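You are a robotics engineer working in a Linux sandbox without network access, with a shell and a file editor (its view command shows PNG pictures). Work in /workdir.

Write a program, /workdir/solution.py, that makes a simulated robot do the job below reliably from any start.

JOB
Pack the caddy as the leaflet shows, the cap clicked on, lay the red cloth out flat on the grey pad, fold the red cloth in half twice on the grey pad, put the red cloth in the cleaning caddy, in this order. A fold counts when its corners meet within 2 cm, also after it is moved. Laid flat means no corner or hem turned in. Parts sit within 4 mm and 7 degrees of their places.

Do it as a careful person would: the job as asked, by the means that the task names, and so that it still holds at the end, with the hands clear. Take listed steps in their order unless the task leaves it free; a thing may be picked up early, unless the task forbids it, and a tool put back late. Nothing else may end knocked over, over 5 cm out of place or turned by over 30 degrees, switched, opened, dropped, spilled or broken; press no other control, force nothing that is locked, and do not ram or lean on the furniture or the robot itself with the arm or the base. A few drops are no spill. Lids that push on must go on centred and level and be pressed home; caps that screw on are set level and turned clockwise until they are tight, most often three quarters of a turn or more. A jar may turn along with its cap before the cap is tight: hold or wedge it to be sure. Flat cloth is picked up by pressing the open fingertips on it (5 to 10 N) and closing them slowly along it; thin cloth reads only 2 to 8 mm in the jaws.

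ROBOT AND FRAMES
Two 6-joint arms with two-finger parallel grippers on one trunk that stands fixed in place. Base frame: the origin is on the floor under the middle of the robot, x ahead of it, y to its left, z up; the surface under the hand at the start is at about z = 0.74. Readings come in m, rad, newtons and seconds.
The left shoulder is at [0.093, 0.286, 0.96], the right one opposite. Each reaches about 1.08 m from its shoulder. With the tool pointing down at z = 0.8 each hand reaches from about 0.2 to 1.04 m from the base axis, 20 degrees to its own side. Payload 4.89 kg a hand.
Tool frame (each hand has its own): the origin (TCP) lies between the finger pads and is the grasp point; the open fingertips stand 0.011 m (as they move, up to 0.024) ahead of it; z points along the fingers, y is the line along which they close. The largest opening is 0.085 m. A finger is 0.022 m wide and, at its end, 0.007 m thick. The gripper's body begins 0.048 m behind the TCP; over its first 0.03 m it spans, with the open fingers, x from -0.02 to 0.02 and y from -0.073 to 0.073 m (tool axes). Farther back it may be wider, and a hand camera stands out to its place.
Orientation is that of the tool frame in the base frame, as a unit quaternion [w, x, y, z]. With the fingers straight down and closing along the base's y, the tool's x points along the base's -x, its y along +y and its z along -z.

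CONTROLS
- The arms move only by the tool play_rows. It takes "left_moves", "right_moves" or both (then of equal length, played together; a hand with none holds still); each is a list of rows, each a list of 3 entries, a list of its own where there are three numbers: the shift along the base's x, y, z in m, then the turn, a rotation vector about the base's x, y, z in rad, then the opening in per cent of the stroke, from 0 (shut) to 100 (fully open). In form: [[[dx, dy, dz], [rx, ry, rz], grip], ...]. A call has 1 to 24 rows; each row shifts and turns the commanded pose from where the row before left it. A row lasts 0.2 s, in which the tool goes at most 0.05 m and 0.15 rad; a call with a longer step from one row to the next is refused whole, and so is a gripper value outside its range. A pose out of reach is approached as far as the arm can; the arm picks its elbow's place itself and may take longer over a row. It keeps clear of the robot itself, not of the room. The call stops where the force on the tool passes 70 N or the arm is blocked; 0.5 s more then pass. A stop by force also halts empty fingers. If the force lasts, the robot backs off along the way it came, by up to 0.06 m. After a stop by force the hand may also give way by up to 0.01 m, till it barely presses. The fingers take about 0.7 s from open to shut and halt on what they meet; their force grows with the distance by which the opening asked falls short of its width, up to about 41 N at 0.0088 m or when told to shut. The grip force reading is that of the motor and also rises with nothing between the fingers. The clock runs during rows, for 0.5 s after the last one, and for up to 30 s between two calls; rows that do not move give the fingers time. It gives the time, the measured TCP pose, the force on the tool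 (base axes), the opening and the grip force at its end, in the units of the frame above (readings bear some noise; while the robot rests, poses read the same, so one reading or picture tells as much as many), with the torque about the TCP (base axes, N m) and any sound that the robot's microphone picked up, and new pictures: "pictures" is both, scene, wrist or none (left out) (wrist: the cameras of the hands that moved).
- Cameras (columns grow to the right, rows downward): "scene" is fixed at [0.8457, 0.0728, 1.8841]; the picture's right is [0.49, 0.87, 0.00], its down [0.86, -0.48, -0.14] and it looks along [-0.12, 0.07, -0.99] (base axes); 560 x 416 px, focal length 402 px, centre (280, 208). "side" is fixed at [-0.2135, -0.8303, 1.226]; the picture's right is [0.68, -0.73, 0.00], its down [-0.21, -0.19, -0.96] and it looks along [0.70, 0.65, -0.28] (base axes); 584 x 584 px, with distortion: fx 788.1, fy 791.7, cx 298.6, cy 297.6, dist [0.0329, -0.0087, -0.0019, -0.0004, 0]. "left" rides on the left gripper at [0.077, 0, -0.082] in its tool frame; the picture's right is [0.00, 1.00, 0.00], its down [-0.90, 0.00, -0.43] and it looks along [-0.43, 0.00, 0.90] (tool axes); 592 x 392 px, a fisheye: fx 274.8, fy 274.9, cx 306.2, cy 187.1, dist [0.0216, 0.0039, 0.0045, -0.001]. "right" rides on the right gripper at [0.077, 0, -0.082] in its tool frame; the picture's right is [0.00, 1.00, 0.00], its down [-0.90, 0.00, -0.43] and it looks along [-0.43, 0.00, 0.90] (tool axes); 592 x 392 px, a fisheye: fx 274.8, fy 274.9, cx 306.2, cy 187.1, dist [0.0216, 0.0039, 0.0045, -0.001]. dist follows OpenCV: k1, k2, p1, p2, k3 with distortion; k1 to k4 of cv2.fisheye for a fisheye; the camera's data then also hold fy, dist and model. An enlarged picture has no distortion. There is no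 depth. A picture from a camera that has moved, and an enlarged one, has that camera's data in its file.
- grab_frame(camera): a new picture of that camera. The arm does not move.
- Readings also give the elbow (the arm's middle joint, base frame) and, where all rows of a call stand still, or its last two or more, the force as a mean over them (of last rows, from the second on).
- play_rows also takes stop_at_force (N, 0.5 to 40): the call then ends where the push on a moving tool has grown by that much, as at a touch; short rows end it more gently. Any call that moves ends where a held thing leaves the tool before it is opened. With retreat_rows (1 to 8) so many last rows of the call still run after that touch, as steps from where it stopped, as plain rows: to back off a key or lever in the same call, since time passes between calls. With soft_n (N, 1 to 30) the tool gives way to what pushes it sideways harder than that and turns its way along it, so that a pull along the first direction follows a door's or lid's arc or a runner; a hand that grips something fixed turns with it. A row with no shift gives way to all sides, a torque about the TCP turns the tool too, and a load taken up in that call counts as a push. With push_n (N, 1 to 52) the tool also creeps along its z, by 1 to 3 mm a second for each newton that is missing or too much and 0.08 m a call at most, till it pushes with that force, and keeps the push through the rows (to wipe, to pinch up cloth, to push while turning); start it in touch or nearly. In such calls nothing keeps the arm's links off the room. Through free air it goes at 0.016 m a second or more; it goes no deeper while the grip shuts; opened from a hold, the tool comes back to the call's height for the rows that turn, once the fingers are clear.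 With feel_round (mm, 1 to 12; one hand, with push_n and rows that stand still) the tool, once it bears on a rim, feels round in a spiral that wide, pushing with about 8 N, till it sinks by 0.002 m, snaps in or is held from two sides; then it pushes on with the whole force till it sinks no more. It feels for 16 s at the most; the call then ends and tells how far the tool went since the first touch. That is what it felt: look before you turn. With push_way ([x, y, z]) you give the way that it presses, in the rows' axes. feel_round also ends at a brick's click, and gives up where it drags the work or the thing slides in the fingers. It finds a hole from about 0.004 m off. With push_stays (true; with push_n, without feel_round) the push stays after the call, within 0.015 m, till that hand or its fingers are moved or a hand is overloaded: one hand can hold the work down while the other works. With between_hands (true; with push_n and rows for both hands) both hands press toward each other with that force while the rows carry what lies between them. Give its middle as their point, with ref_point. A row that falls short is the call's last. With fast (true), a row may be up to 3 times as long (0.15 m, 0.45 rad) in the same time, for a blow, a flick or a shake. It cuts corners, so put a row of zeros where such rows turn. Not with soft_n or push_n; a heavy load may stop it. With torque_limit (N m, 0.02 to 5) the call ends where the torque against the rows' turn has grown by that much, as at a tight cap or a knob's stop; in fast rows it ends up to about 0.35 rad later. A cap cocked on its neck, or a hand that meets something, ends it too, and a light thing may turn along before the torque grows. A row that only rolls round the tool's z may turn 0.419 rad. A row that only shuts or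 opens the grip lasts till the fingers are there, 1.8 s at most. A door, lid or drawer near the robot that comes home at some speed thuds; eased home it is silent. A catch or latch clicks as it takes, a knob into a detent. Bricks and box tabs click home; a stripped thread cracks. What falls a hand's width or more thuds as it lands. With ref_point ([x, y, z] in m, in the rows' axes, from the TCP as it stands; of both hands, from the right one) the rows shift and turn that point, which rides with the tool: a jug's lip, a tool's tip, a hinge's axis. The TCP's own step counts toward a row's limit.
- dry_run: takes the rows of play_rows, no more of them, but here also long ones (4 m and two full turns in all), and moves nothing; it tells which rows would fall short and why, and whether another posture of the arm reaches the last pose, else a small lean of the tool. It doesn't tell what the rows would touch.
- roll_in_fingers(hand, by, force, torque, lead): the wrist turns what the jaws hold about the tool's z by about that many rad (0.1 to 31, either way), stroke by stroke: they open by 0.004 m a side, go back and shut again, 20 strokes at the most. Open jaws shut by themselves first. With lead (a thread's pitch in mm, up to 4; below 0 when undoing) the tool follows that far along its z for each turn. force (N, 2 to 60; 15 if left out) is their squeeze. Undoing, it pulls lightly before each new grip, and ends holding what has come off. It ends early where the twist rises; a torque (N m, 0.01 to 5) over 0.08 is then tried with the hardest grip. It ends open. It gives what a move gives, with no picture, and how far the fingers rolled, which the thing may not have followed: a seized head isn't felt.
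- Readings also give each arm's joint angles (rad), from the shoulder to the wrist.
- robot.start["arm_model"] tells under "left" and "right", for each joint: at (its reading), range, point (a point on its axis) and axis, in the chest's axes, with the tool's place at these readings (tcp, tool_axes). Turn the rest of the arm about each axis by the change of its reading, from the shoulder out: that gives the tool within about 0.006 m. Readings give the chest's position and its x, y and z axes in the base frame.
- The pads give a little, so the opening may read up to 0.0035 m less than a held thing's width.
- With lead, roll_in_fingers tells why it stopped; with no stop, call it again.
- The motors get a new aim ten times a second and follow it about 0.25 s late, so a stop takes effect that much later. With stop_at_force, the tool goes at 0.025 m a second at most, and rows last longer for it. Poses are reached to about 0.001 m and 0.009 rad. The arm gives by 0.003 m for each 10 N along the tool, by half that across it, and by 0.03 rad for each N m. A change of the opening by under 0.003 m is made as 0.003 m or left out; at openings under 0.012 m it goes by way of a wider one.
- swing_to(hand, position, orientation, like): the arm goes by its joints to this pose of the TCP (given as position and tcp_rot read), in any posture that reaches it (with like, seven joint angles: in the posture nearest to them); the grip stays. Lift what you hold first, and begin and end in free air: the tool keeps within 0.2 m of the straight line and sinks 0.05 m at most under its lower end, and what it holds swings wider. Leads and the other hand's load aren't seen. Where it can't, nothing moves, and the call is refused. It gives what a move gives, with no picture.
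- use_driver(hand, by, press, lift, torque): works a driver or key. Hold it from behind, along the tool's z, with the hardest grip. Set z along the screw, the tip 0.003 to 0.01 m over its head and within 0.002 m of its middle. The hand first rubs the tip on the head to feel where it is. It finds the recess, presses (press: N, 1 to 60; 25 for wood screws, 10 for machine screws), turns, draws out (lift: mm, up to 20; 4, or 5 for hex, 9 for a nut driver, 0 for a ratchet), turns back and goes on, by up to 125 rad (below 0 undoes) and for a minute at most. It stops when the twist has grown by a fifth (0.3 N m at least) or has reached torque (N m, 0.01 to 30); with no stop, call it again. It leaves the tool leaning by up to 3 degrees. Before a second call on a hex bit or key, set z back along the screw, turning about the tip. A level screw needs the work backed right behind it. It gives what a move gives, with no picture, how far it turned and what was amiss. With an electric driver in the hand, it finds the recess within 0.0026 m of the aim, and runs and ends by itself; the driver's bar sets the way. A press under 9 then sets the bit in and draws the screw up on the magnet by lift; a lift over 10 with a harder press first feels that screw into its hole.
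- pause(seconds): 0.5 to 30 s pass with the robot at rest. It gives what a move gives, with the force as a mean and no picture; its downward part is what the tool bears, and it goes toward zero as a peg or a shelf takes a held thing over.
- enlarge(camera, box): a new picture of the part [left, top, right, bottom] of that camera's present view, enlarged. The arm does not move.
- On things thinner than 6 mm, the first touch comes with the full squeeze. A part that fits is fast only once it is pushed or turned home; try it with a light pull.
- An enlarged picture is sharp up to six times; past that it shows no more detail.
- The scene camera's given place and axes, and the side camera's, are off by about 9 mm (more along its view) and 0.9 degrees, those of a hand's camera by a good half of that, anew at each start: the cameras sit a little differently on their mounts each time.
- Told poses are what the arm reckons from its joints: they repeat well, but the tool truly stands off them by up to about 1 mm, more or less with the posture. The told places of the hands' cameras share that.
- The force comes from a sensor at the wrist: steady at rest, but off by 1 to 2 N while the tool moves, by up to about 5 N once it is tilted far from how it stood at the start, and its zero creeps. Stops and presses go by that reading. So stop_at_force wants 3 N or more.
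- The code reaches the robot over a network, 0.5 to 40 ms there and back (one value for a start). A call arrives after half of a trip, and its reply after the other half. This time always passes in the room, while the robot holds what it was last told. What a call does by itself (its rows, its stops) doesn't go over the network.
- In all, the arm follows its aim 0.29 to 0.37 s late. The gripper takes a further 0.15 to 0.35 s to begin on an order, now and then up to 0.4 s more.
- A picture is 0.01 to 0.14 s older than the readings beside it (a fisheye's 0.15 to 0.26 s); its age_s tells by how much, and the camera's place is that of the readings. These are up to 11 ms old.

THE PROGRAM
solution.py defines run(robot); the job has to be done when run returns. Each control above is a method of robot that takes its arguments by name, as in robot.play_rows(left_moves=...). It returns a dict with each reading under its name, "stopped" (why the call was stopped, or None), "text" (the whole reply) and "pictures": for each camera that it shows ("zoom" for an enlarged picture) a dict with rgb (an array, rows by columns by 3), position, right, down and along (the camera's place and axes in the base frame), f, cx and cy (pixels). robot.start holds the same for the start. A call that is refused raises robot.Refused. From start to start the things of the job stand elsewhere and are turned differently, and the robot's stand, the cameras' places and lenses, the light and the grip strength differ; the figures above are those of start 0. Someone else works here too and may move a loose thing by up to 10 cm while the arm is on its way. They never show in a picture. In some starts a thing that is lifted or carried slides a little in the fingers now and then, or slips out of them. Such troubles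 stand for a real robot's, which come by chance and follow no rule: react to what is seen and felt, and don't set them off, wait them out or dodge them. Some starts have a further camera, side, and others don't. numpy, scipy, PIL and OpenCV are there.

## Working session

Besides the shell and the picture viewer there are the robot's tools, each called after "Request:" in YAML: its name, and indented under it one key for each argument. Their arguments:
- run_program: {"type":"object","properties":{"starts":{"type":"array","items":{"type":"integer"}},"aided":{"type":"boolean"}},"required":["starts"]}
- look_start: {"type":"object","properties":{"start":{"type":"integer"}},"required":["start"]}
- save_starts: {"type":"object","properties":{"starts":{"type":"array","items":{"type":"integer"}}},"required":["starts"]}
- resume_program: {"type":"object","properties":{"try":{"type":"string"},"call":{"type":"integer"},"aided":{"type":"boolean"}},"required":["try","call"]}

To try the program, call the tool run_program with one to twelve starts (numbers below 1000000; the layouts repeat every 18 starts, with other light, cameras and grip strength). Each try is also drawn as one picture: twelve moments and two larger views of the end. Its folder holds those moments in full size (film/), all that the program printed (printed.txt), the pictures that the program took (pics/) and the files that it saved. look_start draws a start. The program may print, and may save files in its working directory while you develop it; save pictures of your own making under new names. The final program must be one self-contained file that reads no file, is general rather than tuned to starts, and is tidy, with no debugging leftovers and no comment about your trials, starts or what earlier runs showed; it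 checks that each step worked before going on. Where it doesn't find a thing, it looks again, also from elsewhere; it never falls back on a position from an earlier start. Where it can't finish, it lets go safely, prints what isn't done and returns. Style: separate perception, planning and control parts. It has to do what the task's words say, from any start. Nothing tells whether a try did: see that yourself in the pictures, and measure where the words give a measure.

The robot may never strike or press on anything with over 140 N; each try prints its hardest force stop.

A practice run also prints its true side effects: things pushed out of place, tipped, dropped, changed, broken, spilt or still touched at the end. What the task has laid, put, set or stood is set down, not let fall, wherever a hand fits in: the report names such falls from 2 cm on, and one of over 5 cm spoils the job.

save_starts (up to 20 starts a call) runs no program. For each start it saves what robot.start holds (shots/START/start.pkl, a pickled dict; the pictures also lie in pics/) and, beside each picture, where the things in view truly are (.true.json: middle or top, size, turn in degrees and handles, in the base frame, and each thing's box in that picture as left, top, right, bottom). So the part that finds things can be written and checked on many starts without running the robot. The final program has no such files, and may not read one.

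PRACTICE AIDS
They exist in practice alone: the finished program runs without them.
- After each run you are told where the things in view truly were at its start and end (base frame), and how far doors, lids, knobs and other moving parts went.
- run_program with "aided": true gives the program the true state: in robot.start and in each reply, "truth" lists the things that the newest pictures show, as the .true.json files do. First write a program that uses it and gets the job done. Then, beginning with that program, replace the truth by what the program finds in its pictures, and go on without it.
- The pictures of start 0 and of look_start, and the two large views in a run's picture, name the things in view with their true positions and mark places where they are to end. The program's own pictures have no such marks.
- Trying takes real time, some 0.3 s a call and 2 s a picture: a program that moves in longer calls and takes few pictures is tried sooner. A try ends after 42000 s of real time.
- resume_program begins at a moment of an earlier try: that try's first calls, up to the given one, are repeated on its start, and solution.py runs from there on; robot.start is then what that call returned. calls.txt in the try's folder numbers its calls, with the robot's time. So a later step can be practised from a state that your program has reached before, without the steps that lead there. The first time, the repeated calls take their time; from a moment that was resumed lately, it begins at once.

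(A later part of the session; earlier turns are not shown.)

```bash
cd /workdir/dev; cat src/75_pack.py src/72_survey.py
```

```text
# ======================================================================================
# Control: packing the caddy
# ======================================================================================

CAP_DEPTH = 0.026


class Packer:
    """Takes each part to its seat."""

    def __init__(self, rig, room, survey):
        self.rig, self.room, self.survey = rig, room, survey
        self.sighted = None

    def pack(self, part):
        room, planner = self.room, PartPlanner(part, self.rig.arms, self.room)
        problem = "it does not get there"
        for _ in range(14):
            try:
                if part not in room.loose:
                    self.survey.find(part)
                if self.in_seat(part) and self.finish(part):
                    room.packed.add(part)
                    del room.loose[part]
                    return
                if part is CAP and not self.survey.cap_known:
                    self.survey.check_cap()
                transfer = planner.first_transfer(room.loose[part])
                if transfer: log(part.name, transfer.hand, transfer.source.p, transfer.target.p, round(transfer.cost, 1), transfer.grasp.width, transfer.grasp.depth)  #D
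                if transfer is None:
                    self.rake(part, *planner.raking(room.loose[part]))
                elif self.pick(part, transfer):
                    self.deliver(part, transfer)
            except Trouble as trouble:
                problem = trouble
                log("TROUBLE", trouble)  #D
                self.free_hands()
                room.loose.pop(part, None)
        raise Trouble("the %s is not packed: %s" % (part.name, problem))

    def in_seat(self, part, proud=0.025):
        """Whether the part stands in its place, at most this much too high."""
        pose, seat = self.room.loose[part], self.room.seat(part)
        return (np.linalg.norm((pose.p - seat.p)[:2]) < 0.007 and pose.p[2] - seat.p[2] < proud
                and part.offset(pose, seat)[1] < 0.14)

    def finish(self, part):
        """Presses the cap on, or a part home that stands proud; tells whether it then sits well."""
        if part is CAP or not self.in_seat(part, 0.004):
            self.press(part, (20.0, 35.0, 50.0) if part is CAP else (8.0,))
            self.room.loose.pop(part)
            self.survey.check_seat(part)
            if part not in self.room.loose:
                raise Trouble("the %s has left its place" % part.name)
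        return self.in_seat(part, 0.005)

    def rake(self, part, hand, tool, way):
        """Sets the shut fingertips on the part and draws it along."""
        rig = self.rig
        log("  RAKE", hand, tool.p, way)  #D
        rig.park(other_hand(hand))
        rig.travel(hand, tool.raised(0.06), 0.0)
        rig.move({hand: tool.raised(0.025)}, step=0.01, stop_at_force=4.0)
        rig.move({hand: tool.raised(-0.004)}, step=0.002, stop_at_force=4.0)
        rig.move({hand: rig.pose(hand).shifted(RAKE * way)}, step=0.004, stop_at_force=12.0)
        rig.move({hand: rig.arms[hand].drawn_in(rig.pose(hand).raised(0.06))})
        del self.room.loose[part]

    def pick(self, part, transfer):
        """Takes the part up, unless it turns out to be elsewhere."""
        rig, hand, grasp, source = self.rig, transfer.hand, transfer.grasp, transfer.source
        rig.park(other_hand(hand))
        for high in (True, False):
            ready = backed_off(source @ grasp.tool, STAND_OFF)
            if high:
                lowest = placed_balls(ready, STROKE)[:, 2].min()
                ready = rig.arms[hand].drawn_in(ready.raised(max(self.room.table + 0.16 - lowest, 0.03)))
            rig.travel(hand, ready, grasp.opening)
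            source = part.nearest_twin(self.survey.check_loose(hand, part), source)
            shift, twist = part.offset(source, transfer.source)
            if shift > 0.012 or twist > 0.2:
                return False
        tool = source @ grasp.tool
        rig.move({hand: backed_off(tool, STAND_OFF - 0.01)})
        if rig.move({hand: tool}, step=0.005, stop_at_force=8.0):
            raise Trouble("the fingers met something on their way to the %s" % part.name)
        del self.room.loose[part]
        rig.grip({hand: grasp.closing})
        held = rig.pose(hand).inverse() @ source
        rig.loads[hand] = (part, grasp.tool.inverse().shifted((held.p - grasp.tool.inverse().p) * [1, 0, 1]))
        log("  held", part.name, off(rig, part, rig.pose(hand) @ rig.loads[hand][1]))  #D
        self.check_grip(hand, grasp)
        self.sighted = self.survey.in_hand(hand) if part is BRUSH else None
        rig.move({hand: rig.pose(hand).raised(0.045)}, step=0.015)
        self.check_grip(hand, grasp)
        return True

    def holding(self, hand):
        return self.rig.squeeze(hand) > 3.0 and self.rig.gap(hand) > self.rig.asked[hand] + 0.0008

    def check_grip(self, hand, grasp):
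        if not self.holding(hand) or self.rig.gap(hand) > grasp.width + 0.003:
            part, self.rig.loads[hand] = self.rig.loads[hand][0], None
            raise Trouble("the fingers do not hold the %s" % part.name)

    def follow_pivot(self, hand):
        """Notes how a long part has swung in the fingers since it was last sighted there."""
        sighted = self.sighted and self.survey.in_hand(hand)
        if sighted:
            part, held = self.rig.loads[hand]
            self.rig.loads[hand], self.sighted = (part, sighted @ self.sighted.inverse() @ held), sighted
            log("  pivot: tip moved", (1000 * (self.rig.pose(hand).R @ (self.rig.loads[hand][1].apply([0, 0, -0.067]) - held.apply([0, 0, -0.067])))).round(1))  #D

    def carrying(self, hand, pose):
        """The tool's pose that puts the held part at this pose."""
        return pose @ self.rig.loads[hand][1].inverse()

    def deliver(self, part, transfer):
        """Puts the held part where the transfer ends."""
        if np.linalg.norm(transfer.target.p - self.room.seat(part).p) > 0.03:
            self.set_down(transfer.hand, transfer.target, transfer.grasp.opening)
        else:
            self.insert(transfer.hand, part, transfer)
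            self.release(transfer.hand, transfer.grasp.width + 0.014)
            self.survey.check_seat(part)

    def set_down(self, hand, target, opening):
        rig = self.rig
        tool = self.carrying(hand, target)
        rig.travel(hand, tool.raised(SLIDE + 0.015))
        if not rig.move({hand: tool.raised(0.005)}, step=0.004, stop_at_force=4.0):
            rig.move({hand: tool.raised(-0.006)}, step=0.0015, stop_at_force=3.0)
        part = rig.loads[hand][0]
        self.room.loose[part], self.survey.views[part] = target, []
        self.release(hand, opening)

    def release(self, hand, opening):
        rig = self.rig
        rig.grip({hand: opening})
        rig.loads[hand] = None
        rig.move({hand: rig.arms[hand].drawn_in(backed_off(rig.pose(hand), STAND_OFF))}, step=0.02)

    def insert(self, hand, part, transfer):
        rig, room = self.rig, self.room
        depth = CAP_DEPTH if part is CAP else Caddy.SOCKET_DEPTH

        def seated():
            return self.carrying(hand, part.nearest_twin(room.seat(part), transfer.target))

        for _ in range(2):
            for _ in range(3):
                rig.travel(hand, seated().raised(depth + SLIDE + 0.005))
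                self.check_grip(hand, transfer.grasp)
                if self.survey.check_caddy(hand, room.seat(part).raised(depth).p) < 0.01:
                    break
            self.follow_pivot(hand)
            if self.lower(hand, seated(), depth, 0.004 if part is CAP else 0.018):
                return
            rig.move({hand: rig.pose(hand).raised(SLIDE)}, step=0.01)
        raise Trouble("the %s does not go into its place" % part.name)

    def lower(self, hand, seated, depth, least):
        """Lowers the held part by touch, as it may have slid down; tells if it went in by least or more."""
        rig = self.rig

        def height():
            return rig.pose(hand).p[2] - seated.p[2]

        rig.move({hand: seated.raised(depth + SLIDE)}, step=0.01)
        touched = (rig.move({hand: seated.raised(depth + 0.005)}, step=0.004, stop_at_force=4.0)
                   or rig.move({hand: seated.raised(depth - 0.008)}, step=0.0015, stop_at_force=4.0))
        rim = max(height(), depth)
        log("  lowered", touched, round(1000 * height(), 1))  #D
        if touched and not rig.heard("snap"):
            rig.grip({hand: rig.asked[hand]}, rows=2, push_n=9.0, feel_round=3.0, push_way=[0, 0, -1])
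        if rig.heard("snap"):
            return True
        if height() > rim - 0.0015:
            return False
        rig.move({hand: rig.pose(hand).raised(0.006 - height())}, step=0.004, stop_at_force=12.0)
        if rig.heard("snap"):
            return True
        rig.move({hand: rig.pose(hand).raised(-0.004 - height())}, step=0.0015, stop_at_force=8.0)
        log("  down", round(1000 * height(), 1))  #D
        return not touched or rig.heard("snap") or height() < rim - least

    def press(self, part, forces):
        """Presses a part home with the shut fingertips, harder and harder until it clicks."""
        rig, room = self.rig, self.room

        def on_top():
            top = room.seat(part).raised(part.size[2] / 2 + finger_reach(0.0)).p
            return Pose(top, tool_axes(rig.arms["right"].outward(top)))

        rig.park("left")
        rig.travel("right", on_top().raised(0.06), 0.0)
        self.survey.check_caddy("right", room.seat(part).p)
        rig.move({"right": on_top().raised(0.035)}, step=0.02)
        if not rig.move({"right": on_top().raised(0.008)}, step=0.004, stop_at_force=4.0):
            rig.move({"right": on_top().raised(-0.005)}, step=0.002, stop_at_force=4.0)
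        for force in forces:
            rig.grip({"right": 0.0}, rows=6, push_n=force)
            if rig.heard("snap", "click"):
                break
        rig.move({"right": on_top().raised(0.06)}, step=0.02)

    def free_hands(self):
        """Sets a held part down on the pad, and backs the hands away from where they worked."""
        rig = self.rig
        for hand in HANDS:
            if rig.loads[hand] and self.holding(hand):
                part, held = rig.loads[hand]
                grasp = Grasp(held.inverse(), rig.gap(hand) + 0.005, 0.0, 0.019)
                place = PartPlanner(part, rig.arms, self.room).resting_place(hand, grasp)
                self.set_down(hand, place, grasp.opening)
            elif not rig.parked(hand):
                self.release(hand, min(rig.gap(hand) + 0.015, STROKE))
# ======================================================================================
# Control: looking
# ======================================================================================

FAIR_FIT, GOOD_FIT, SURE_FIT = 0.55, 0.68, 0.79


class Survey:
    """Takes pictures, and keeps the room up to date with what they show."""

    def __init__(self, rig, room):
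        self.rig, self.room = rig, room
        self.views = {part: [] for part in PARTS}
        self.cap_known = False

    def begin(self):
        """Finds the pad, and from its outline how each camera sits on its mount."""
        rig, room = self.rig, self.room
        rig.move(PARKING)
        for _ in range(3):
            scene = rig.look("scene")
            room.pad = Pad.spot(scene)
            if room.pad:
                break
        else:
            raise Trouble("the grey pad is not to be seen")
        seen, room.leaflet = room.pad, spot_leaflet(scene, room.pad)
        for _ in range(2):
            views = self.pad_views("left", 1.0) + self.pad_views("right", -1.0)
            guess = next(filter(None, map(Pad.spot, views)), room.pad)
            room.pad, shares = calibrate(guess, views, 0.05, 0.01)
            log("calibrated", room.pad.p, np.round(shares, 2))  #D
            if np.median(shares) > 0.6:
                break
        room.pad = calibrate(self.touch_pad(), views, 0.005)[0]
        log("touched", room.pad.p)  #D
        rig.park()
        aim_camera(scene, seen.p, room.pad.p)
        calibrate(room.pad, [rig.zoom("scene", room.pad.p, 0.56)], 1e-5)
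        room.outline = spot_table(scene, room.pad)

    def touch_pad(self):
        """The pad's pose, with its height as the shut fingertips feel it."""
        rig, pad = self.rig, self.room.pad
        tool = Pose(pad.apply([-0.08, -0.06, finger_reach(0.0)]), tool_axes())
        rig.travel("right", tool.raised(0.04), 0.0)
        touched = (rig.move({"right": tool.raised(0.006)}, step=0.005, stop_at_force=4.0)
                   or rig.move({"right": tool.raised(-0.008)}, step=0.001, stop_at_force=3.0))
        height = rig.pose("right").p[2] - tool.p[2]
        rig.move({"right": tool.raised(0.04)})
        return pad.raised(height) if touched and abs(height) < 0.006 else pad

    def pad_views(self, hand, side):
        rig, views = self.rig, []
        rig.park(other_hand(hand))
        for yaws, leans in (((0.0,), (0.45,)), ((-1.5 * side, -1.2 * side), (-0.2, 0.0, 0.2)),
                            ((0.0,), (-0.1, 0.1)), ((1.5 * side, 1.2 * side), (-0.2, 0.0, 0.2)),
                            ((2.6 * side, 2.2 * side), (-0.5, -0.7))):
            pose = plan_look(rig.arms[hand], rig.cameras[hand].mount, self.room.pad.p, 0.38,
                             self.room, yaws, leans)
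            if pose:
                rig.travel(hand, pose)
                views.append(rig.look(hand))
        return views

    def screened(self, view, without=None):
        return view.behind(self.room.boxes(without, cloth=False))

    def overview(self):
        """Finds the caddy, the leaflet, the loose parts and the cloth with the scene camera."""
        rig, room = self.rig, self.room
        rig.park()
        scene = rig.look("scene")
        room.leaflet = spot_leaflet(scene, room.pad)
        rough = Caddy.spot(scene, room.table) or room.caddy
        if rough is None:
            raise Trouble("the caddy is not to be seen")
        room.caddy = rough
        zooms = [rig.zoom("scene", rough.raised(Caddy.HEIGHT).p, 0.42)]
        room.caddy = Caddy.refine(rough, [zooms[0].behind(room.part_boxes())], 0.01)[0]
        earlier, room.loose = room.loose, {}
        for part in (BOTTLE, ERASER, BRUSH, CAP):
            if part in room.packed:
                continue
            hints = [scene.on_level(middle, room.table + 0.02)
                     for middle in colour_blobs(self.screened(scene), part.key, room.outline)[:3]]
            best = FAIR_FIT
            for hint in ([earlier[part].p] if part in earlier else []) + hints:
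                view = next((z for z in zooms if z.frames(hint, 75)), None)
                if view is None:
                    view = rig.zoom("scene", hint, 0.42)
                    zooms.append(view)
                best = max(best, self.spot(part, view, best))
                if best > SURE_FIT:
                    break
        room.heap = spot_heap(scene.behind(room.part_boxes()), room.table, room.outline)
        told(self)  #D

    def cloth(self):
        """Finds the caddy and the cloth, and takes the cloth's shape from an enlarged view."""
        rig, room = self.rig, self.room
        for _ in range(3):
            self.overview()
            if room.heap:
                middle = at_height(room.heap.pose.p, room.level_at(room.heap.pose.p) + 0.002)
                size = max(2 * np.linalg.norm(room.heap.half[:2]) + 0.06, 0.3)
                sheet = Sheet(rig.zoom("scene", middle, size).behind(room.part_boxes() + [room.leaflet]),
                              middle, size + 0.04, room.outline)
                if sheet.share:
                    return sheet
        raise Trouble("the cloth is not to be seen")

    def cloth_middle(self):
        """The middle of what the scene camera sees of the cloth past the hands; None if it sees none."""
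        room = self.room
        heap = spot_heap(self.rig.look("scene").behind(room.part_boxes()), room.table, room.outline)
        return heap and heap.pose.p

    def hollow_under(self, hand):
        """Tells whether the hand's camera sees no cloth just under the middle between its open fingertips."""
        tool = self.rig.pose(hand)
        tips = tool.apply([0.0, 0.0, finger_reach(self.rig.gap(hand))])
        down, across = np.meshgrid(np.arange(0.008, 0.0165, 0.001), np.arange(-0.008, 0.0085, 0.001))
        view = self.rig.zoom(hand, tips, 0.14)
        patch = Colours(view.sample(view.project(tips - down[..., None] * UP + across[..., None] * tool.R[:, 1])))
        log("  hollow under", (patch.pink & (patch.level > 15)).mean()); keep_shot(hand + "_ridge")  #D
        return (patch.pink & (patch.level > 15)).mean() < 0.4

    def spot(self, part, view, least):
        """Seeks a part in a view and notes its pose if the fit passes least; returns the fit, or zero."""
        view = self.screened(view, part)
        pose, score = spot_part(part, view, self.room.outline, self.room.level_at)
        log("  spot", part.name, view.camera.name, round(score, 2), pose and pose.p)  #D
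        if score > least:
            self.room.loose[part], self.views[part] = pose, [view]
            self.cap_known &= part is not CAP
        return score if score > least else 0.0

    def peer(self, hand, point, distance, **choices):
        """Takes the hand's camera to where it looks at the point; tells whether it could."""
        rig = self.rig
        pose = plan_look(rig.arms[hand], rig.cameras[hand].mount, point, distance, self.room, **choices)
        if pose:
            rig.park(other_hand(hand))
            rig.travel(hand, pose, STROKE)
        return pose is not None

    def find(self, part):
        """Looks for a part with the scene camera, then with the hands' cameras all over the table."""
        rig, room = self.rig, self.room
        self.overview()
        seat = room.seat(part)
        if part not in room.loose or np.linalg.norm((room.loose[part].p - seat.p)[:2]) < 0.03:
            self.check_seat(part)
        if part not in room.loose:
            rig.park()
            view = rig.zoom("scene", room.caddy.p, 0.42).behind(room.part_boxes() + [room.leaflet])
            pose, score = spot_part(part, view, room.outline, lambda _: room.table + Caddy.WALL_HEIGHT, PROPPED)
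            log("  on the caddy", round(score, 2), pose and off(rig, part, pose))  #D
            if score > FAIR_FIT:
                room.loose[part], self.views[part] = pose, [view]
                if self.peer("right", pose.p, 0.24, leans=np.arange(0.2, 0.9, 0.1)):
                    self.check_loose("right", part)
        for y, x in itertools.product((0.3, 0.0, -0.3, 0.55, -0.55), (-0.08, 0.16)):
            hand, point = HANDS[y < 0], room.pad.apply([x, y, 0.0])
            if part not in room.loose and self.peer(hand, point, 0.4):
                self.spot(part, rig.zoom(hand, point, 0.42), GOOD_FIT)
        if part not in room.loose:
            raise Trouble("the %s is not to be seen" % part.name)

    def close_up(self, hand, part, pose):
        return self.screened(self.rig.zoom(hand, pose.p, 1.1 * part.size.max() + 0.05), part)

    def check_loose(self, hand, part):
        """Takes a close look at a loose part, and finds it anew if it has been moved."""
        room = self.room
        view = self.close_up(hand, part, room.loose[part])
        pose, score = refine_part(part, room.loose[part], [view])
        unmoved = np.linalg.norm(pose.p - room.loose[part].p) < 0.004
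        log("  check", part.name, round(score, 2), off(self.rig, part, pose))  #D
        if score > GOOD_FIT:
            self.views[part] = self.views[part][-2:] + [view] if unmoved else [view]
            room.loose[part] = refine_part(part, pose, self.views[part], reaches=(0.004, 0.003))[0]
            log("  joint", len(self.views[part]), off(self.rig, part, room.loose[part]))  #D
            return room.loose[part]
        propped, score = refine_part(part, pose, self.views[part][-2:] + [view], PROPPED,
                                     (0.015, 0.008, 0.004, 0.002))
        log("  propped", round(score, 2), off(self.rig, part, propped))  #D
        if not self.spot(part, self.rig.zoom(hand, pose.p, 0.4), max(score - 0.05, FAIR_FIT)):
            if score < GOOD_FIT:
                del room.loose[part]
                raise Trouble("the %s is not where it was seen" % part.name)
            room.loose[part], self.views[part] = propped, self.views[part] + [view]
        return room.loose[part]

    def in_hand(self, hand):
        """The held part's pose in the tool's frame as the hand's camera shows it; None if it does not."""
        tool, (part, held) = self.rig.pose(hand), self.rig.loads[hand]
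        view = self.close_up(hand, part, tool @ held).seen_from(tool)
        tips = Pose([0.0, 0.0, finger_reach(self.rig.gap(hand))])
        guesses = [tips @ Pose(np.zeros(3), turn([0.0, pivot, 0.0])) @ tips.inverse() @ held
                   for pivot in (0.0, 0.15, -0.15)]
        pose, share = max((fit_pose(part, guess, [view], GRIPPED, (0.008, 0.004, 0.002, 0.001))
                           for guess in guesses), key=lambda fit: fit[1])
        log("  in hand", part.name, round(share, 2), (1000 * (pose.p - held.p)).round(1), np.degrees(turn_between(held.R, pose.R)).round(1), off(self.rig, part, tool @ pose))  #D
        return pose if share > 0.35 else None

    def check_cap(self):
        """Looks at an end of the loose cap, to tell its open end from its top."""
        rig, room = self.rig, self.room
        cap = room.loose[CAP]
        for hand in sorted(HANDS, key=lambda h: np.linalg.norm(cap.p - rig.arms[h].base)):
            endwise = wrap(bearing(cap.R[:, 2]) - rig.arms[hand].outward(cap.p), math.pi)
            choices = {} if abs(cap.R[2, 2]) > 0.7 else dict(
                yaws=endwise + np.array([0.0, 0.5, -0.5, 0.8, -0.8]), leans=(0.35, 0.6))
            if self.peer(hand, cap.p, 0.22, **choices):
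                cap = self.check_loose(hand, CAP)
                view = self.views[CAP][-1]
                seen = refine_part(CAP, cap, [view], reaches=(0.003, 0.0015))[0]
                facing = cap.R[:, 2] @ unit(view.pose.p - cap.p)
                log("  hollow", round(hollowness(view, seen), 2), round(facing, 2))  #D
                if abs(facing) > 0.3:
                    if (hollowness(view, seen) > 0.2) == (facing > 0):
                        room.loose[CAP] = Pose(cap.p, cap.R * [1, -1, -1])
                    self.cap_known = True
                    return

    def check_caddy(self, hand, point):
        """Takes a close look at the caddy round a point; returns how far that point has moved."""
        rig, room = self.rig, self.room
        part, held = rig.loads[hand] or (None, None)
        screens = room.part_boxes(part) + (part.boxes(rig.pose(hand) @ held) if part else [])
        before = room.caddy
        pose, share = Caddy.refine(before, [rig.zoom(hand, point, 0.3).behind(screens)])
        log("  caddy", round(share, 2), caddy_off(rig, pose))  #D
        if share < FAIR_FIT:
            wide = rig.look(hand).behind(screens)
            guesses = [before, Caddy.spot(rig.look("scene"), room.table), Caddy.spot(wide, room.table)]
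            pose, share = max((Caddy.refine(guess, [wide], 0.02) for guess in guesses if guess),
                              key=lambda fit: fit[1])
            log("  caddy anew", round(share, 2), caddy_off(rig, pose))  #D
            if share < 0.4:
                raise Trouble("the caddy is not where it was seen")
        room.caddy = pose
        return np.linalg.norm((pose @ before.inverse()).apply(point) - point)

    def track_caddy(self, screen):
        """Looks at the caddy past the hands and a screen."""
        rig, room = self.rig, self.room
        before, screens = room.caddy, room.part_boxes() + [screen]
        pose, share = Caddy.refine(before, [rig.zoom("scene", before.p, 0.42).behind(screens)], 0.01)
        log("  tracked", round(share, 2), caddy_off(rig, pose))  #D
        if share < FAIR_FIT:
            guess = Caddy.spot(rig.look("scene"), room.table) or before
            pose, share = Caddy.refine(guess, [rig.zoom("scene", guess.p, 0.42).behind([screen])], 0.02)
            log("  tracked anew", round(share, 2), caddy_off(rig, pose))  #D
        if share > FAIR_FIT:
            room.caddy = pose

    def check_seat(self, part):
        """Looks at a part's place; a part that is seen there counts as loose at that pose."""
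        room = self.room
        elsewhere, room.loose[part] = room.loose.get(part), room.seat(part).raised(0.01)
        reached = self.peer("right", room.seat(part).p, 0.24, leans=np.arange(0.2, 0.9, 0.1))
        del room.loose[part]
        if not reached:
            raise Trouble("the caddy is out of reach")
        self.check_caddy("right", room.seat(part).p)
        seat = room.seat(part)
        view = self.close_up("right", part, seat)
        fits = [refine_part(part, seat.raised(height), [view], (0.001, 0.001, 0.004, 0.03, 0.03, 0.05),
                            (0.006, 0.004, 0.002)) for height in (0.0, 0.01, 0.02)]
        pose, score = max(fits, key=lambda fit: fit[1] - 4.0 * abs(fit[0].p[2] - seat.p[2]))
        log("  seated", part.name, [round(f[1], 2) for f in fits], (pose.p - seat.p) * 1000, round(part.offset(pose, seat)[1], 3), off(self.rig, part, pose))  #D
        if score > 0.45:
            room.loose[part], self.views[part] = pose, []
        elif elsewhere:
            room.loose[part] = elsewhere
```

```bash
cd /workdir/runs; for s in 36 37 38 39; do ls -l --time-style=full-iso 043_start$s/log.txt 043_start$s/cp_*.pkl | awk '{print $7,$9}'; grep CHECKPOINT 043_start$s/log.txt; done; tail -3 043_start37/log.txt | cut -c1-250; grep -h "held thing left" 0*/log.txt | wc -l; grep -l "held thing left" 0*/log.txt
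```

```text
04:10:09.451773108 043_start36/cp_begin.pkl
04:11:35.134836694 043_start36/cp_bottle.pkl
04:14:27.714711478 043_start36/cp_cap.pkl
04:34:04.862778429 043_start36/log.txt
CHECKPOINT begin t 66.7 pics 12 real 86
CHECKPOINT bottle t 114.1 pics 23 real 172
CHECKPOINT cap t 187.8 pics 36 real 345
04:10:05.057092024 043_start37/cp_begin.pkl
04:11:24.806839507 043_start37/cp_bottle.pkl
04:23:10.478914700 043_start37/cp_brush.pkl
04:16:02.900175328 043_start37/cp_cap.pkl
04:18:52.607170177 043_start37/cp_eraser.pkl
05:48:16.424876364 043_start37/cp_flat.pkl
05:52:12.201370420 043_start37/cp_fold1.pkl
05:11:48.526090603 043_start37/cp_fold2.pkl
05:57:24.658553894 043_start37/log.txt
CHECKPOINT begin t 57.9 pics 10 real 80
CHECKPOINT bottle t 101.1 pics 22 real 159
CHECKPOINT cap t 224.6 pics 44 real 438
CHECKPOINT eraser t 305.5 pics 55 real 607
CHECKPOINT brush t 443.2 pics 75 real 865
CHECKPOINT flat t 595.6 pics 89 real 1417
CHECKPOINT fold1 t 650.6 pics 92 real 1633
CHECKPOINT flat t 1046.4 pics 120 real 3381
CHECKPOINT fold1 t 1100.6 pics 123 real 3551
CHECKPOINT fold2 t 1162.7 pics 127 real 3783
CHECKPOINT flat t 1799.3 pics 179 real 5971
CHECKPOINT fold1 t 1856.2 pics 182 real 6207
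04:10:13.608386168 043_start38/cp_begin.pkl
04:11:25.862739294 043_start38/cp_bottle.pkl
04:18:47.929708104 043_start38/cp_brush.pkl
04:14:10.159944915 043_start38/cp_cap.pkl
04:17:08.237305560 043_start38/cp_eraser.pkl
04:50:58.933999178 043_start38/log.txt
CHECKPOINT begin t 66.9 pics 12 real 88
CHECKPOINT bottle t 108.5 pics 21 real 160
CHECKPOINT cap t 177.8 pics 34 real 324
CHECKPOINT eraser t 255.9 pics 45 real 502
CHECKPOINT brush t 303.2 pics 55 real 602
04:10:12.000833820 043_start39/cp_begin.pkl
04:13:26.449989782 043_start39/cp_bottle.pkl
04:18:28.540089041 043_start39/cp_cap.pkl
04:37:52.194768220 043_start39/log.txt
CHECKPOINT begin t 66.9 pics 12 real 87
CHECKPOINT bottle t 165.6 pics 31 real 281
CHECKPOINT cap t 301.2 pics 54 real 583
                                    ^^^^^^^^^^^^^^^^^^^^^^^^^^^^^^^^
RuntimeError: time limit

76
009_start0/log.txt
009_start1/log.txt
009_start2/log.txt
009_start3/log.txt
010_start11/log.txt
010_start13/log.txt
010_start3/log.txt
010_start4/log.txt
010_start8/log.txt
013_start12/log.txt
020_start13/log.txt
022_start13/log.txt
026_start0/log.txt
027_start3/log.txt
027_start4/log.txt
030_start11/log.txt
030_start12/log.txt
031_start10/log.txt
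031_start12/log.txt
031_start13/log.txt
031_start17/log.txt
031_start2/log.txt
031_start3/log.txt
031_start5/log.txt
043_start36/log.txt
043_start37/log.txt
043_start39/log.txt
```

```bash
cd /workdir/runs; for s in 37 38 39; do echo == $s; grep -E "SHEET|HUNG|extent|TROUBLE|FOLD|hollow under|EVEN|STOWED|held thing|CHECKPOINT" 043_start$s/log.txt | cut -c1-250 | head -70; done
```

```text
== 37
CHECKPOINT begin t 57.9 pics 10 real 80
CHECKPOINT bottle t 101.1 pics 22 real 159
TROUBLE the fingers do not hold the mister cap
CHECKPOINT cap t 224.6 pics 44 real 438
CHECKPOINT eraser t 305.5 pics 55 real 607
TROUBLE the dusting brush does not go into its place
CHECKPOINT brush t 443.2 pics 75 real 865
SHEET 1  area 0.244 true 0.25 [[742, 245, 741], [815, 197, 743], [712, 36, 746], [723, 210, 745]] hems ['233/142', '139/56', '53/44'] t447 real 873
  HUNG span 0.169 l gap 3.2 gf 10 corner3 in tool [ 22. -17.  -6.] r gap 2.0 gf 36 corner2 in tool [63. 25.  7.] [array([ 2.3, -1.7, -3.8]), array([ 0. ,  1.8, -0.2])]
  extent 0.105 False
SHEET 3  area 0.811 true 0.81 [[865, 49, 745], [880, -228, 745], [668, -257, 745], [610, 21, 747]] hems ['284/267', '296/211', '269/171', '152/128'] t505 real 1106
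  HUNG span 0.236 l gap 2.9 gf 5 corner0 in tool [-32.  -8.  11.] r gap 2.9 gf 6 corner1 in tool [27. -9. 15.] [array([ 1.6, -1.9, -2.7]), array([-0.2,  0.3, -0.2])]
  extent 0.116 True
SHEET 5  area 0.683 true 0.74 [[583, 24, 664], [585, -266, 651], [793, -284, 745], [803, 7, 746]] hems ['291/284', '292/274', '211/196', '199/195'] t565 real 1336
SHEET 6  area 1.002 true 0.99 [[630, 18, 745], [626, -276, 745], [924, -285, 745], [927, 8, 746]] hems ['301/287', '298/285', '298/276', '294/275'] t596 real 1417
CHECKPOINT flat t 595.6 pics 89 real 1417
SHEET 7  area 0.508 true 0.52 [[667, 29, 746], [666, -267, 747], [664, -272, 745], [667, 25, 745]] hems ['303/293', '296/276', '149/138', '147/122'] t651 real 1633
FOLD 1 None pairs 01 296 12 6 23 297 30 4 02 301 13 292
CHECKPOINT fold1 t 650.6 pics 92 real 1633
  hollow under 0.46405228758169936
  hollow under 0.13725490196078433
TROUBLE afresh the fingers did not catch both layers
SHEET 8  area 0.248 true 0.26 [[677, -14, 745], [659, -101, 745], [696, -107, 747], [675, -17, 747]] hems ['91/45'] t720 real 1897
  HUNG span 0.171 l gap 3.2 gf 7 corner3 in tool [ 61. -13. 140.] r gap 3.2 gf 35 corner1 in tool [-13.   8.   9.] [array([ 2. , -1.9, -2.6]), array([-0.4,  1.3, -0.6])]
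  extent 0.018 False
SHEET 10  area 0.341 true 0.36 [[750, -18, 745], [715, -247, 745], [742, -255, 747], [785, -88, 747]] hems ['144/121', '210/96', '84/68'] t779 real 2170
  HUNG span 0.154 l gap 4.0 gf 36 corner3 in tool [-56.  37.  26.] r gap 4.0 gf 36 corner3 in tool [-89. -54.   8.] [array([ 1.8, -1.5, -2.4]), array([-0.6,  1. , -0.7])]
  extent 0.000 False
SHEET 12  area 0.227 true 0.24 [[717, 44, 745], [699, -194, 745], [722, -206, 746], [758, -52, 768]] hems ['187/177', '109/98'] t848 real 2581
  HUNG span 0.126 l gap 7.2 gf 20 corner3 in tool [-30.  30.  63.] r gap 2.9 gf 5 corner1 in tool [21. 38. 58.] [array([ 1.7, -1.8, -2.5]), array([ 0.8,  1. , -0.2])]
  extent 0.000 False
    t896.2 1  l [ 0.7072 -0.0122  0.8013] gap 41.6 gf 0 F [-0.2 -1.  -0.1] r [ 0.7063 -0.1407  0.805 ] gap 42.0 gf 0 F [ 1.5 -0.9  0. ] STOP stopped in row 1 (left hand): the held thing left the tool; the commanded pose is now the measured one 
SHEET 14  area 0.230 true 0.24 [[650, 47, 744], [694, -155, 745], [756, -105, 745], [768, -51, 771]] hems ['80/41', '70/40', '74/31', '78/28'] t906 real 2897
  HUNG span 0.230 l gap 4.0 gf 10 corner0 in tool [26. 12. 11.] r gap 8.5 gf 32 corner1 in tool [20.  0. 45.] [array([ 1.6, -2. , -3.4]), array([1.1, 1.1, 0.5])]
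  extent 0.064 False
SHEET 16  area 0.563 true 0.57 [[651, 3, 745], [639, -260, 750], [801, -267, 747], [782, 20, 746]] hems ['290/255', '266/211', '177/161'] t960 real 3135
  HUNG span 0.222 l gap 2.9 gf 5 corner3 in tool [-32.  -9.  11.] r gap 2.9 gf 6 corner2 in tool [ 30. -10.  11.] [array([ 1.7,  0.2, -2.7]), array([ 0.6,  0. , -1.4])]
  extent 0.119 True
SHEET 18  area 0.672 true 0.72 [[793, 21, 748], [797, -265, 748], [588, -270, 658], [585, 22, 659]] hems ['293/274', '290/266', '203/188', '203/178'] t1016 real 3311
SHEET 19  area 0.995 true 0.99 [[920, 10, 748], [926, -277, 748], [631, -285, 745], [629, 10, 745]] hems ['297/284', '297/277', '297/276', '295/274'] t1046 real 3381
CHECKPOINT flat t 1046.4 pics 120 real 3381
SHEET 20  area 0.505 true 0.51 [[669, 26, 745], [665, -268, 747], [673, -276, 747], [669, 21, 750]] hems ['306/274', '204/136', '137/120', '149/117'] t1101 real 3551
FOLD 1 None pairs 01 294 12 11 23 297 30 7 02 302 13 289
CHECKPOINT fold1 t 1100.6 pics 123 real 3551
  hollow under 0.2549019607843137
SHEET 21  area 0.285 true 0.29 [[692, -37, 747], [655, -72, 748], [682, -51, 745], [710, -34, 745]] hems ['142/110', '109/95'] t1163 real 3783
FOLD 2 its sides measure [144, 184, 170, 151] mm pairs 01 51 12 34 23 33 30 18 02 17 13 67
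CHECKPOINT fold2 t 1162.7 pics 127 real 3783
TROUBLE afresh the fold is not neat: its sides measure [144, 184, 170, 151] mm
SHEET 22  area 0.285 true 0.29 [[692, -37, 747], [655, -72, 748], [682, -51, 745], [710, -34, 745]] hems ['142/109', '149/96'] t1163 real 3786
SHEET 23  area 0.389 true 0.4 [[858, -163, 745], [732, -54, 745], [726, 162, 746], [774, -64, 745]] hems ['147/138', '109/47'] t1198 real 3901
  HUNG span 0.082 l gap 3.2 gf 7 corner2 in tool [65. -2. 22.] r gap 2.0 gf 7 corner1 in tool [27. 54. 76.] [array([ 1.4, -1.3, -2.4]), array([ 0.6,  0. , -0.6])]
  extent 0.133 False
SHEET 25  area 0.506 true 0.57 [[821, -210, 745], [627, -182, 745], [594, -57, 644], [759, 26, 761]] hems ['266/161', '173/143'] t1257 real 4162
  HUNG span 0.233 l gap 2.3 gf 36 corner3 in tool [-28. -12.  13.] r gap 2.9 gf 9 corner0 in tool [25. -9.  4.] [array([ 1.6, -1.4, -2.6]), array([ 0.6,  1.3, -1.3])]
  extent 0.106 True
SHEET 27  area 0.601 true 0.67 [[583, -242, 621], [731, -247, 745], [798, 3, 753], [578, 40, 664]] hems ['234/206', '207/185', '290/124', '117/103'] t1319 real 4422
SHEET 28  area 0.977 true 0.98 [[626, -285, 745], [893, -247, 745], [919, 11, 753], [627, 7, 745]] hems ['296/283', '295/274', '254/242', '239/227'] t1347 real 4489
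  HUNG span 0.191 l gap 2.3 gf 7 corner0 in tool [ 29. -18.   3.] r gap 2.9 gf 7 corner1 in tool [-45.   4.  -2.] [array([ 1.1, -1.9, -3.3]), array([ 0. ,  1.1, -0.8])]
  extent 0.115 True
SHEET 30  area 0.719 true 0.77 [[588, 11, 667], [574, -257, 705], [809, -281, 752], [810, 11, 745]] hems ['292/269', '276/269', '217/196', '219/171'] t1406 real 4707
SHEET 31  area 0.980 true 0.97 [[629, 10, 748], [644, -266, 755], [925, -283, 753], [925, 10, 745]] hems ['300/288', '292/269', '281/239', '194/183'] t1436 real 4774
  HUNG span 0.214 l gap 2.3 gf 7 corner0 in tool [ 30. -11.  10.] r gap 2.9 gf 7 corner1 in tool [-29. -19.   1.] [array([ 1.9, -2. , -3.8]), array([-0.6,  1.3, -0.9])]
  extent 0.111 True
SHEET 33  area 0.688 true 0.75 [[584, 7, 665], [584, -272, 659], [793, -296, 751], [805, -4, 745]] hems ['290/287', '292/270', '212/201', '200/192'] t1499 real 4994
SHEET 34  area 0.996 true 0.99 [[628, 9, 745], [640, -275, 755], [925, -282, 752], [924, 10, 745]] hems ['300/289', '305/274', '280/271', '292/269'] t1528 real 5063
  HUNG span 0.217 l gap 2.9 gf 6 corner0 in tool [ 29. -15.  10.] r gap 2.9 gf 4 corner1 in tool [-36. -17.   8.] [array([ 1.7, -1.2, -2.7]), array([ 0.6,  0.8, -0.3])]
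  extent 0.119 True
SHEET 36  area 0.729 true 0.76 [[592, 14, 667], [589, -270, 673], [810, -280, 751], [810, 13, 745]] hems ['293/275', '292/271', '216/197', '217/196'] t1586 real 5249
SHEET 37  area 1.001 true 0.98 [[629, 11, 745], [639, -274, 755], [925, -283, 752], [925, 11, 745]] hems ['300/289', '282/273', '283/272', '294/270'] t1618 real 5320
== 38
CHECKPOINT begin t 66.9 pics 12 real 88
CHECKPOINT bottle t 108.5 pics 21 real 160
CHECKPOINT cap t 177.8 pics 34 real 324
CHECKPOINT eraser t 255.9 pics 45 real 502
CHECKPOINT brush t 303.2 pics 55 real 602
SHEET 1  area 0.220 true 0.23 [[756, 390, 741], [832, 360, 742], [735, 175, 741], [736, 346, 753]] hems ['142/74', '66/37'] t307 real 611
  HUNG span 0.085 l gap 3.1 gf 32 corner3 in tool [52. 17. 20.] r gap 2.3 gf 32 corner2 in tool [74. 14. -2.] [array([ 0. , -1.2,  0.9]), array([ 1.6,  1.5, -0.3])]
  extent 0.126 False
SHEET 3  area 0.352 true 0.35 [[796, 87, 745], [787, -25, 745], [618, -97, 748], [680, 98, 748]] hems ['96/65', '61/44', '61/37', '88/25'] t363 real 942
  HUNG span 0.264 l gap 2.3 gf 32 corner1 in tool [-26. -20. 103.] r gap 2.0 gf 32 corner2 in tool [-13. -15.   2.] [array([-0.3, -0.5,  1.5]), array([ 0.5,  0.6, -0.3])]
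  extent 0.086 False
SHEET 5  area 0.522 true 0.53 [[777, 115, 758], [764, 74, 749], [661, -193, 755], [863, -39, 751]] hems ['200/180', '336/142'] t417 real 1182
  HUNG span 0.136 l gap 2.3 gf 32 corner3 in tool [29. 11. 10.] r gap 2.0 gf 32 corner2 in tool [  7. -19.  79.] [array([-0.4, -2.2,  1.9]), array([ 0.9,  1.9, -1. ])]
  extent 0.117 False
SHEET 7  area 0.410 true 0.42 [[831, 106, 746], [742, 38, 745], [710, -58, 757], [646, 110, 753]] hems ['184/150', '151/118', '87/76'] t472 real 1399
  HUNG span 0.117 l gap 3.5 gf 5 corner3 in tool [ 27.  -6. -19.] r gap 2.7 gf 32 corner2 in tool [ 30.  16. -34.] [array([-0.7, -0.9,  1.7]), array([0.5, 1. , 0.3])]
  extent 0.122 False
SHEET 9  area 0.541 true 0.57 [[785, 99, 745], [808, -100, 745], [579, -33, 735], [618, 117, 758]] hems ['200/155', '122/54', '126/27', '94/27'] t530 real 1704
  HUNG span 0.134 l gap 3.5 gf 32 corner0 in tool [-11.  28.  15.] r gap 3.5 gf 31 corner3 in tool [ 8. 10. 12.] [array([ 0. , -2.3,  1.9]), array([-0.3,  1.9, -0.8])]
  extent 0.106 False
SHEET 11  area 0.624 true 0.63 [[599, 99, 752], [814, 126, 746], [847, -107, 750], [594, -52, 748]] hems ['263/234', '206/167', '259/135'] t587 real 1965
  HUNG span 0.197 l gap 3.5 gf 32 corner1 in tool [-30.  -7.  19.] r gap 2.3 gf 32 corner2 in tool [ 26.  -1. -10.] [array([-0.1, -1. ,  1.6]), array([ 0.1,  0.7, -0.1])]
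  extent 0.139 True
TROUBLE the cloth is not to be seen
TROUBLE afresh the cloth is not to be seen
TROUBLE afresh the cloth is not to be seen
TROUBLE afresh the cloth is not to be seen
TROUBLE afresh the cloth is not to be seen
TROUBLE afresh the cloth is not to be seen
TROUBLE afresh the cloth is not to be seen
TROUBLE afresh the cloth is not to be seen
== 39
CHECKPOINT begin t 66.9 pics 12 real 87
    t86.1 4  l [0.9365 0.3437 0.8623] gap 33.9 gf 0 F [-0.9  1.1 -0.5] STOP stopped in row 4 (left hand): the held thing left the tool; the commanded pose is now the measured one 
TROUBLE stopped in row 4 (left hand): the held thing left the tool; the commanded pose is now the measured one
CHECKPOINT bottle t 165.6 pics 31 real 281
    t197.9 18  l [ 0.8783 -0.169   0.932 ] gap 23.1 gf 0 F [-0.9  0.4 -0.8] STOP stopped in row 15 (left hand): the held thing left the tool; the commanded pose is now the measured one ['heard: thud']
TROUBLE stopped in row 15 (left hand): the held thing left the tool; the commanded pose is now the measured one
CHECKPOINT cap t 301.2 pics 54 real 583
    t328.9 10  l [0.681  0.0035 0.8622] gap 22.7 gf 0 F [ 0.6  0.3 -0.2] STOP stopped in row 10 (left hand): the held thing left the tool; the commanded pose is now the measured one ['heard: thud']
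TROUBLE stopped in row 10 (left hand): the held thing left the tool; the commanded pose is now the measured one
TROUBLE the felt eraser is not to be seen
TROUBLE the felt eraser is not to be seen
TROUBLE the felt eraser is not to be seen
TROUBLE the felt eraser is not to be seen
TROUBLE the felt eraser is not to be seen
TROUBLE the felt eraser is not to be seen
TROUBLE the felt eraser is not to be seen
TROUBLE the felt eraser is not to be seen
TROUBLE the felt eraser is not to be seen
TROUBLE the felt eraser is not to be seen
TROUBLE the felt eraser is not to be seen
TROUBLE the felt eraser is not to be seen
TROUBLE the felt eraser is not to be seen
```

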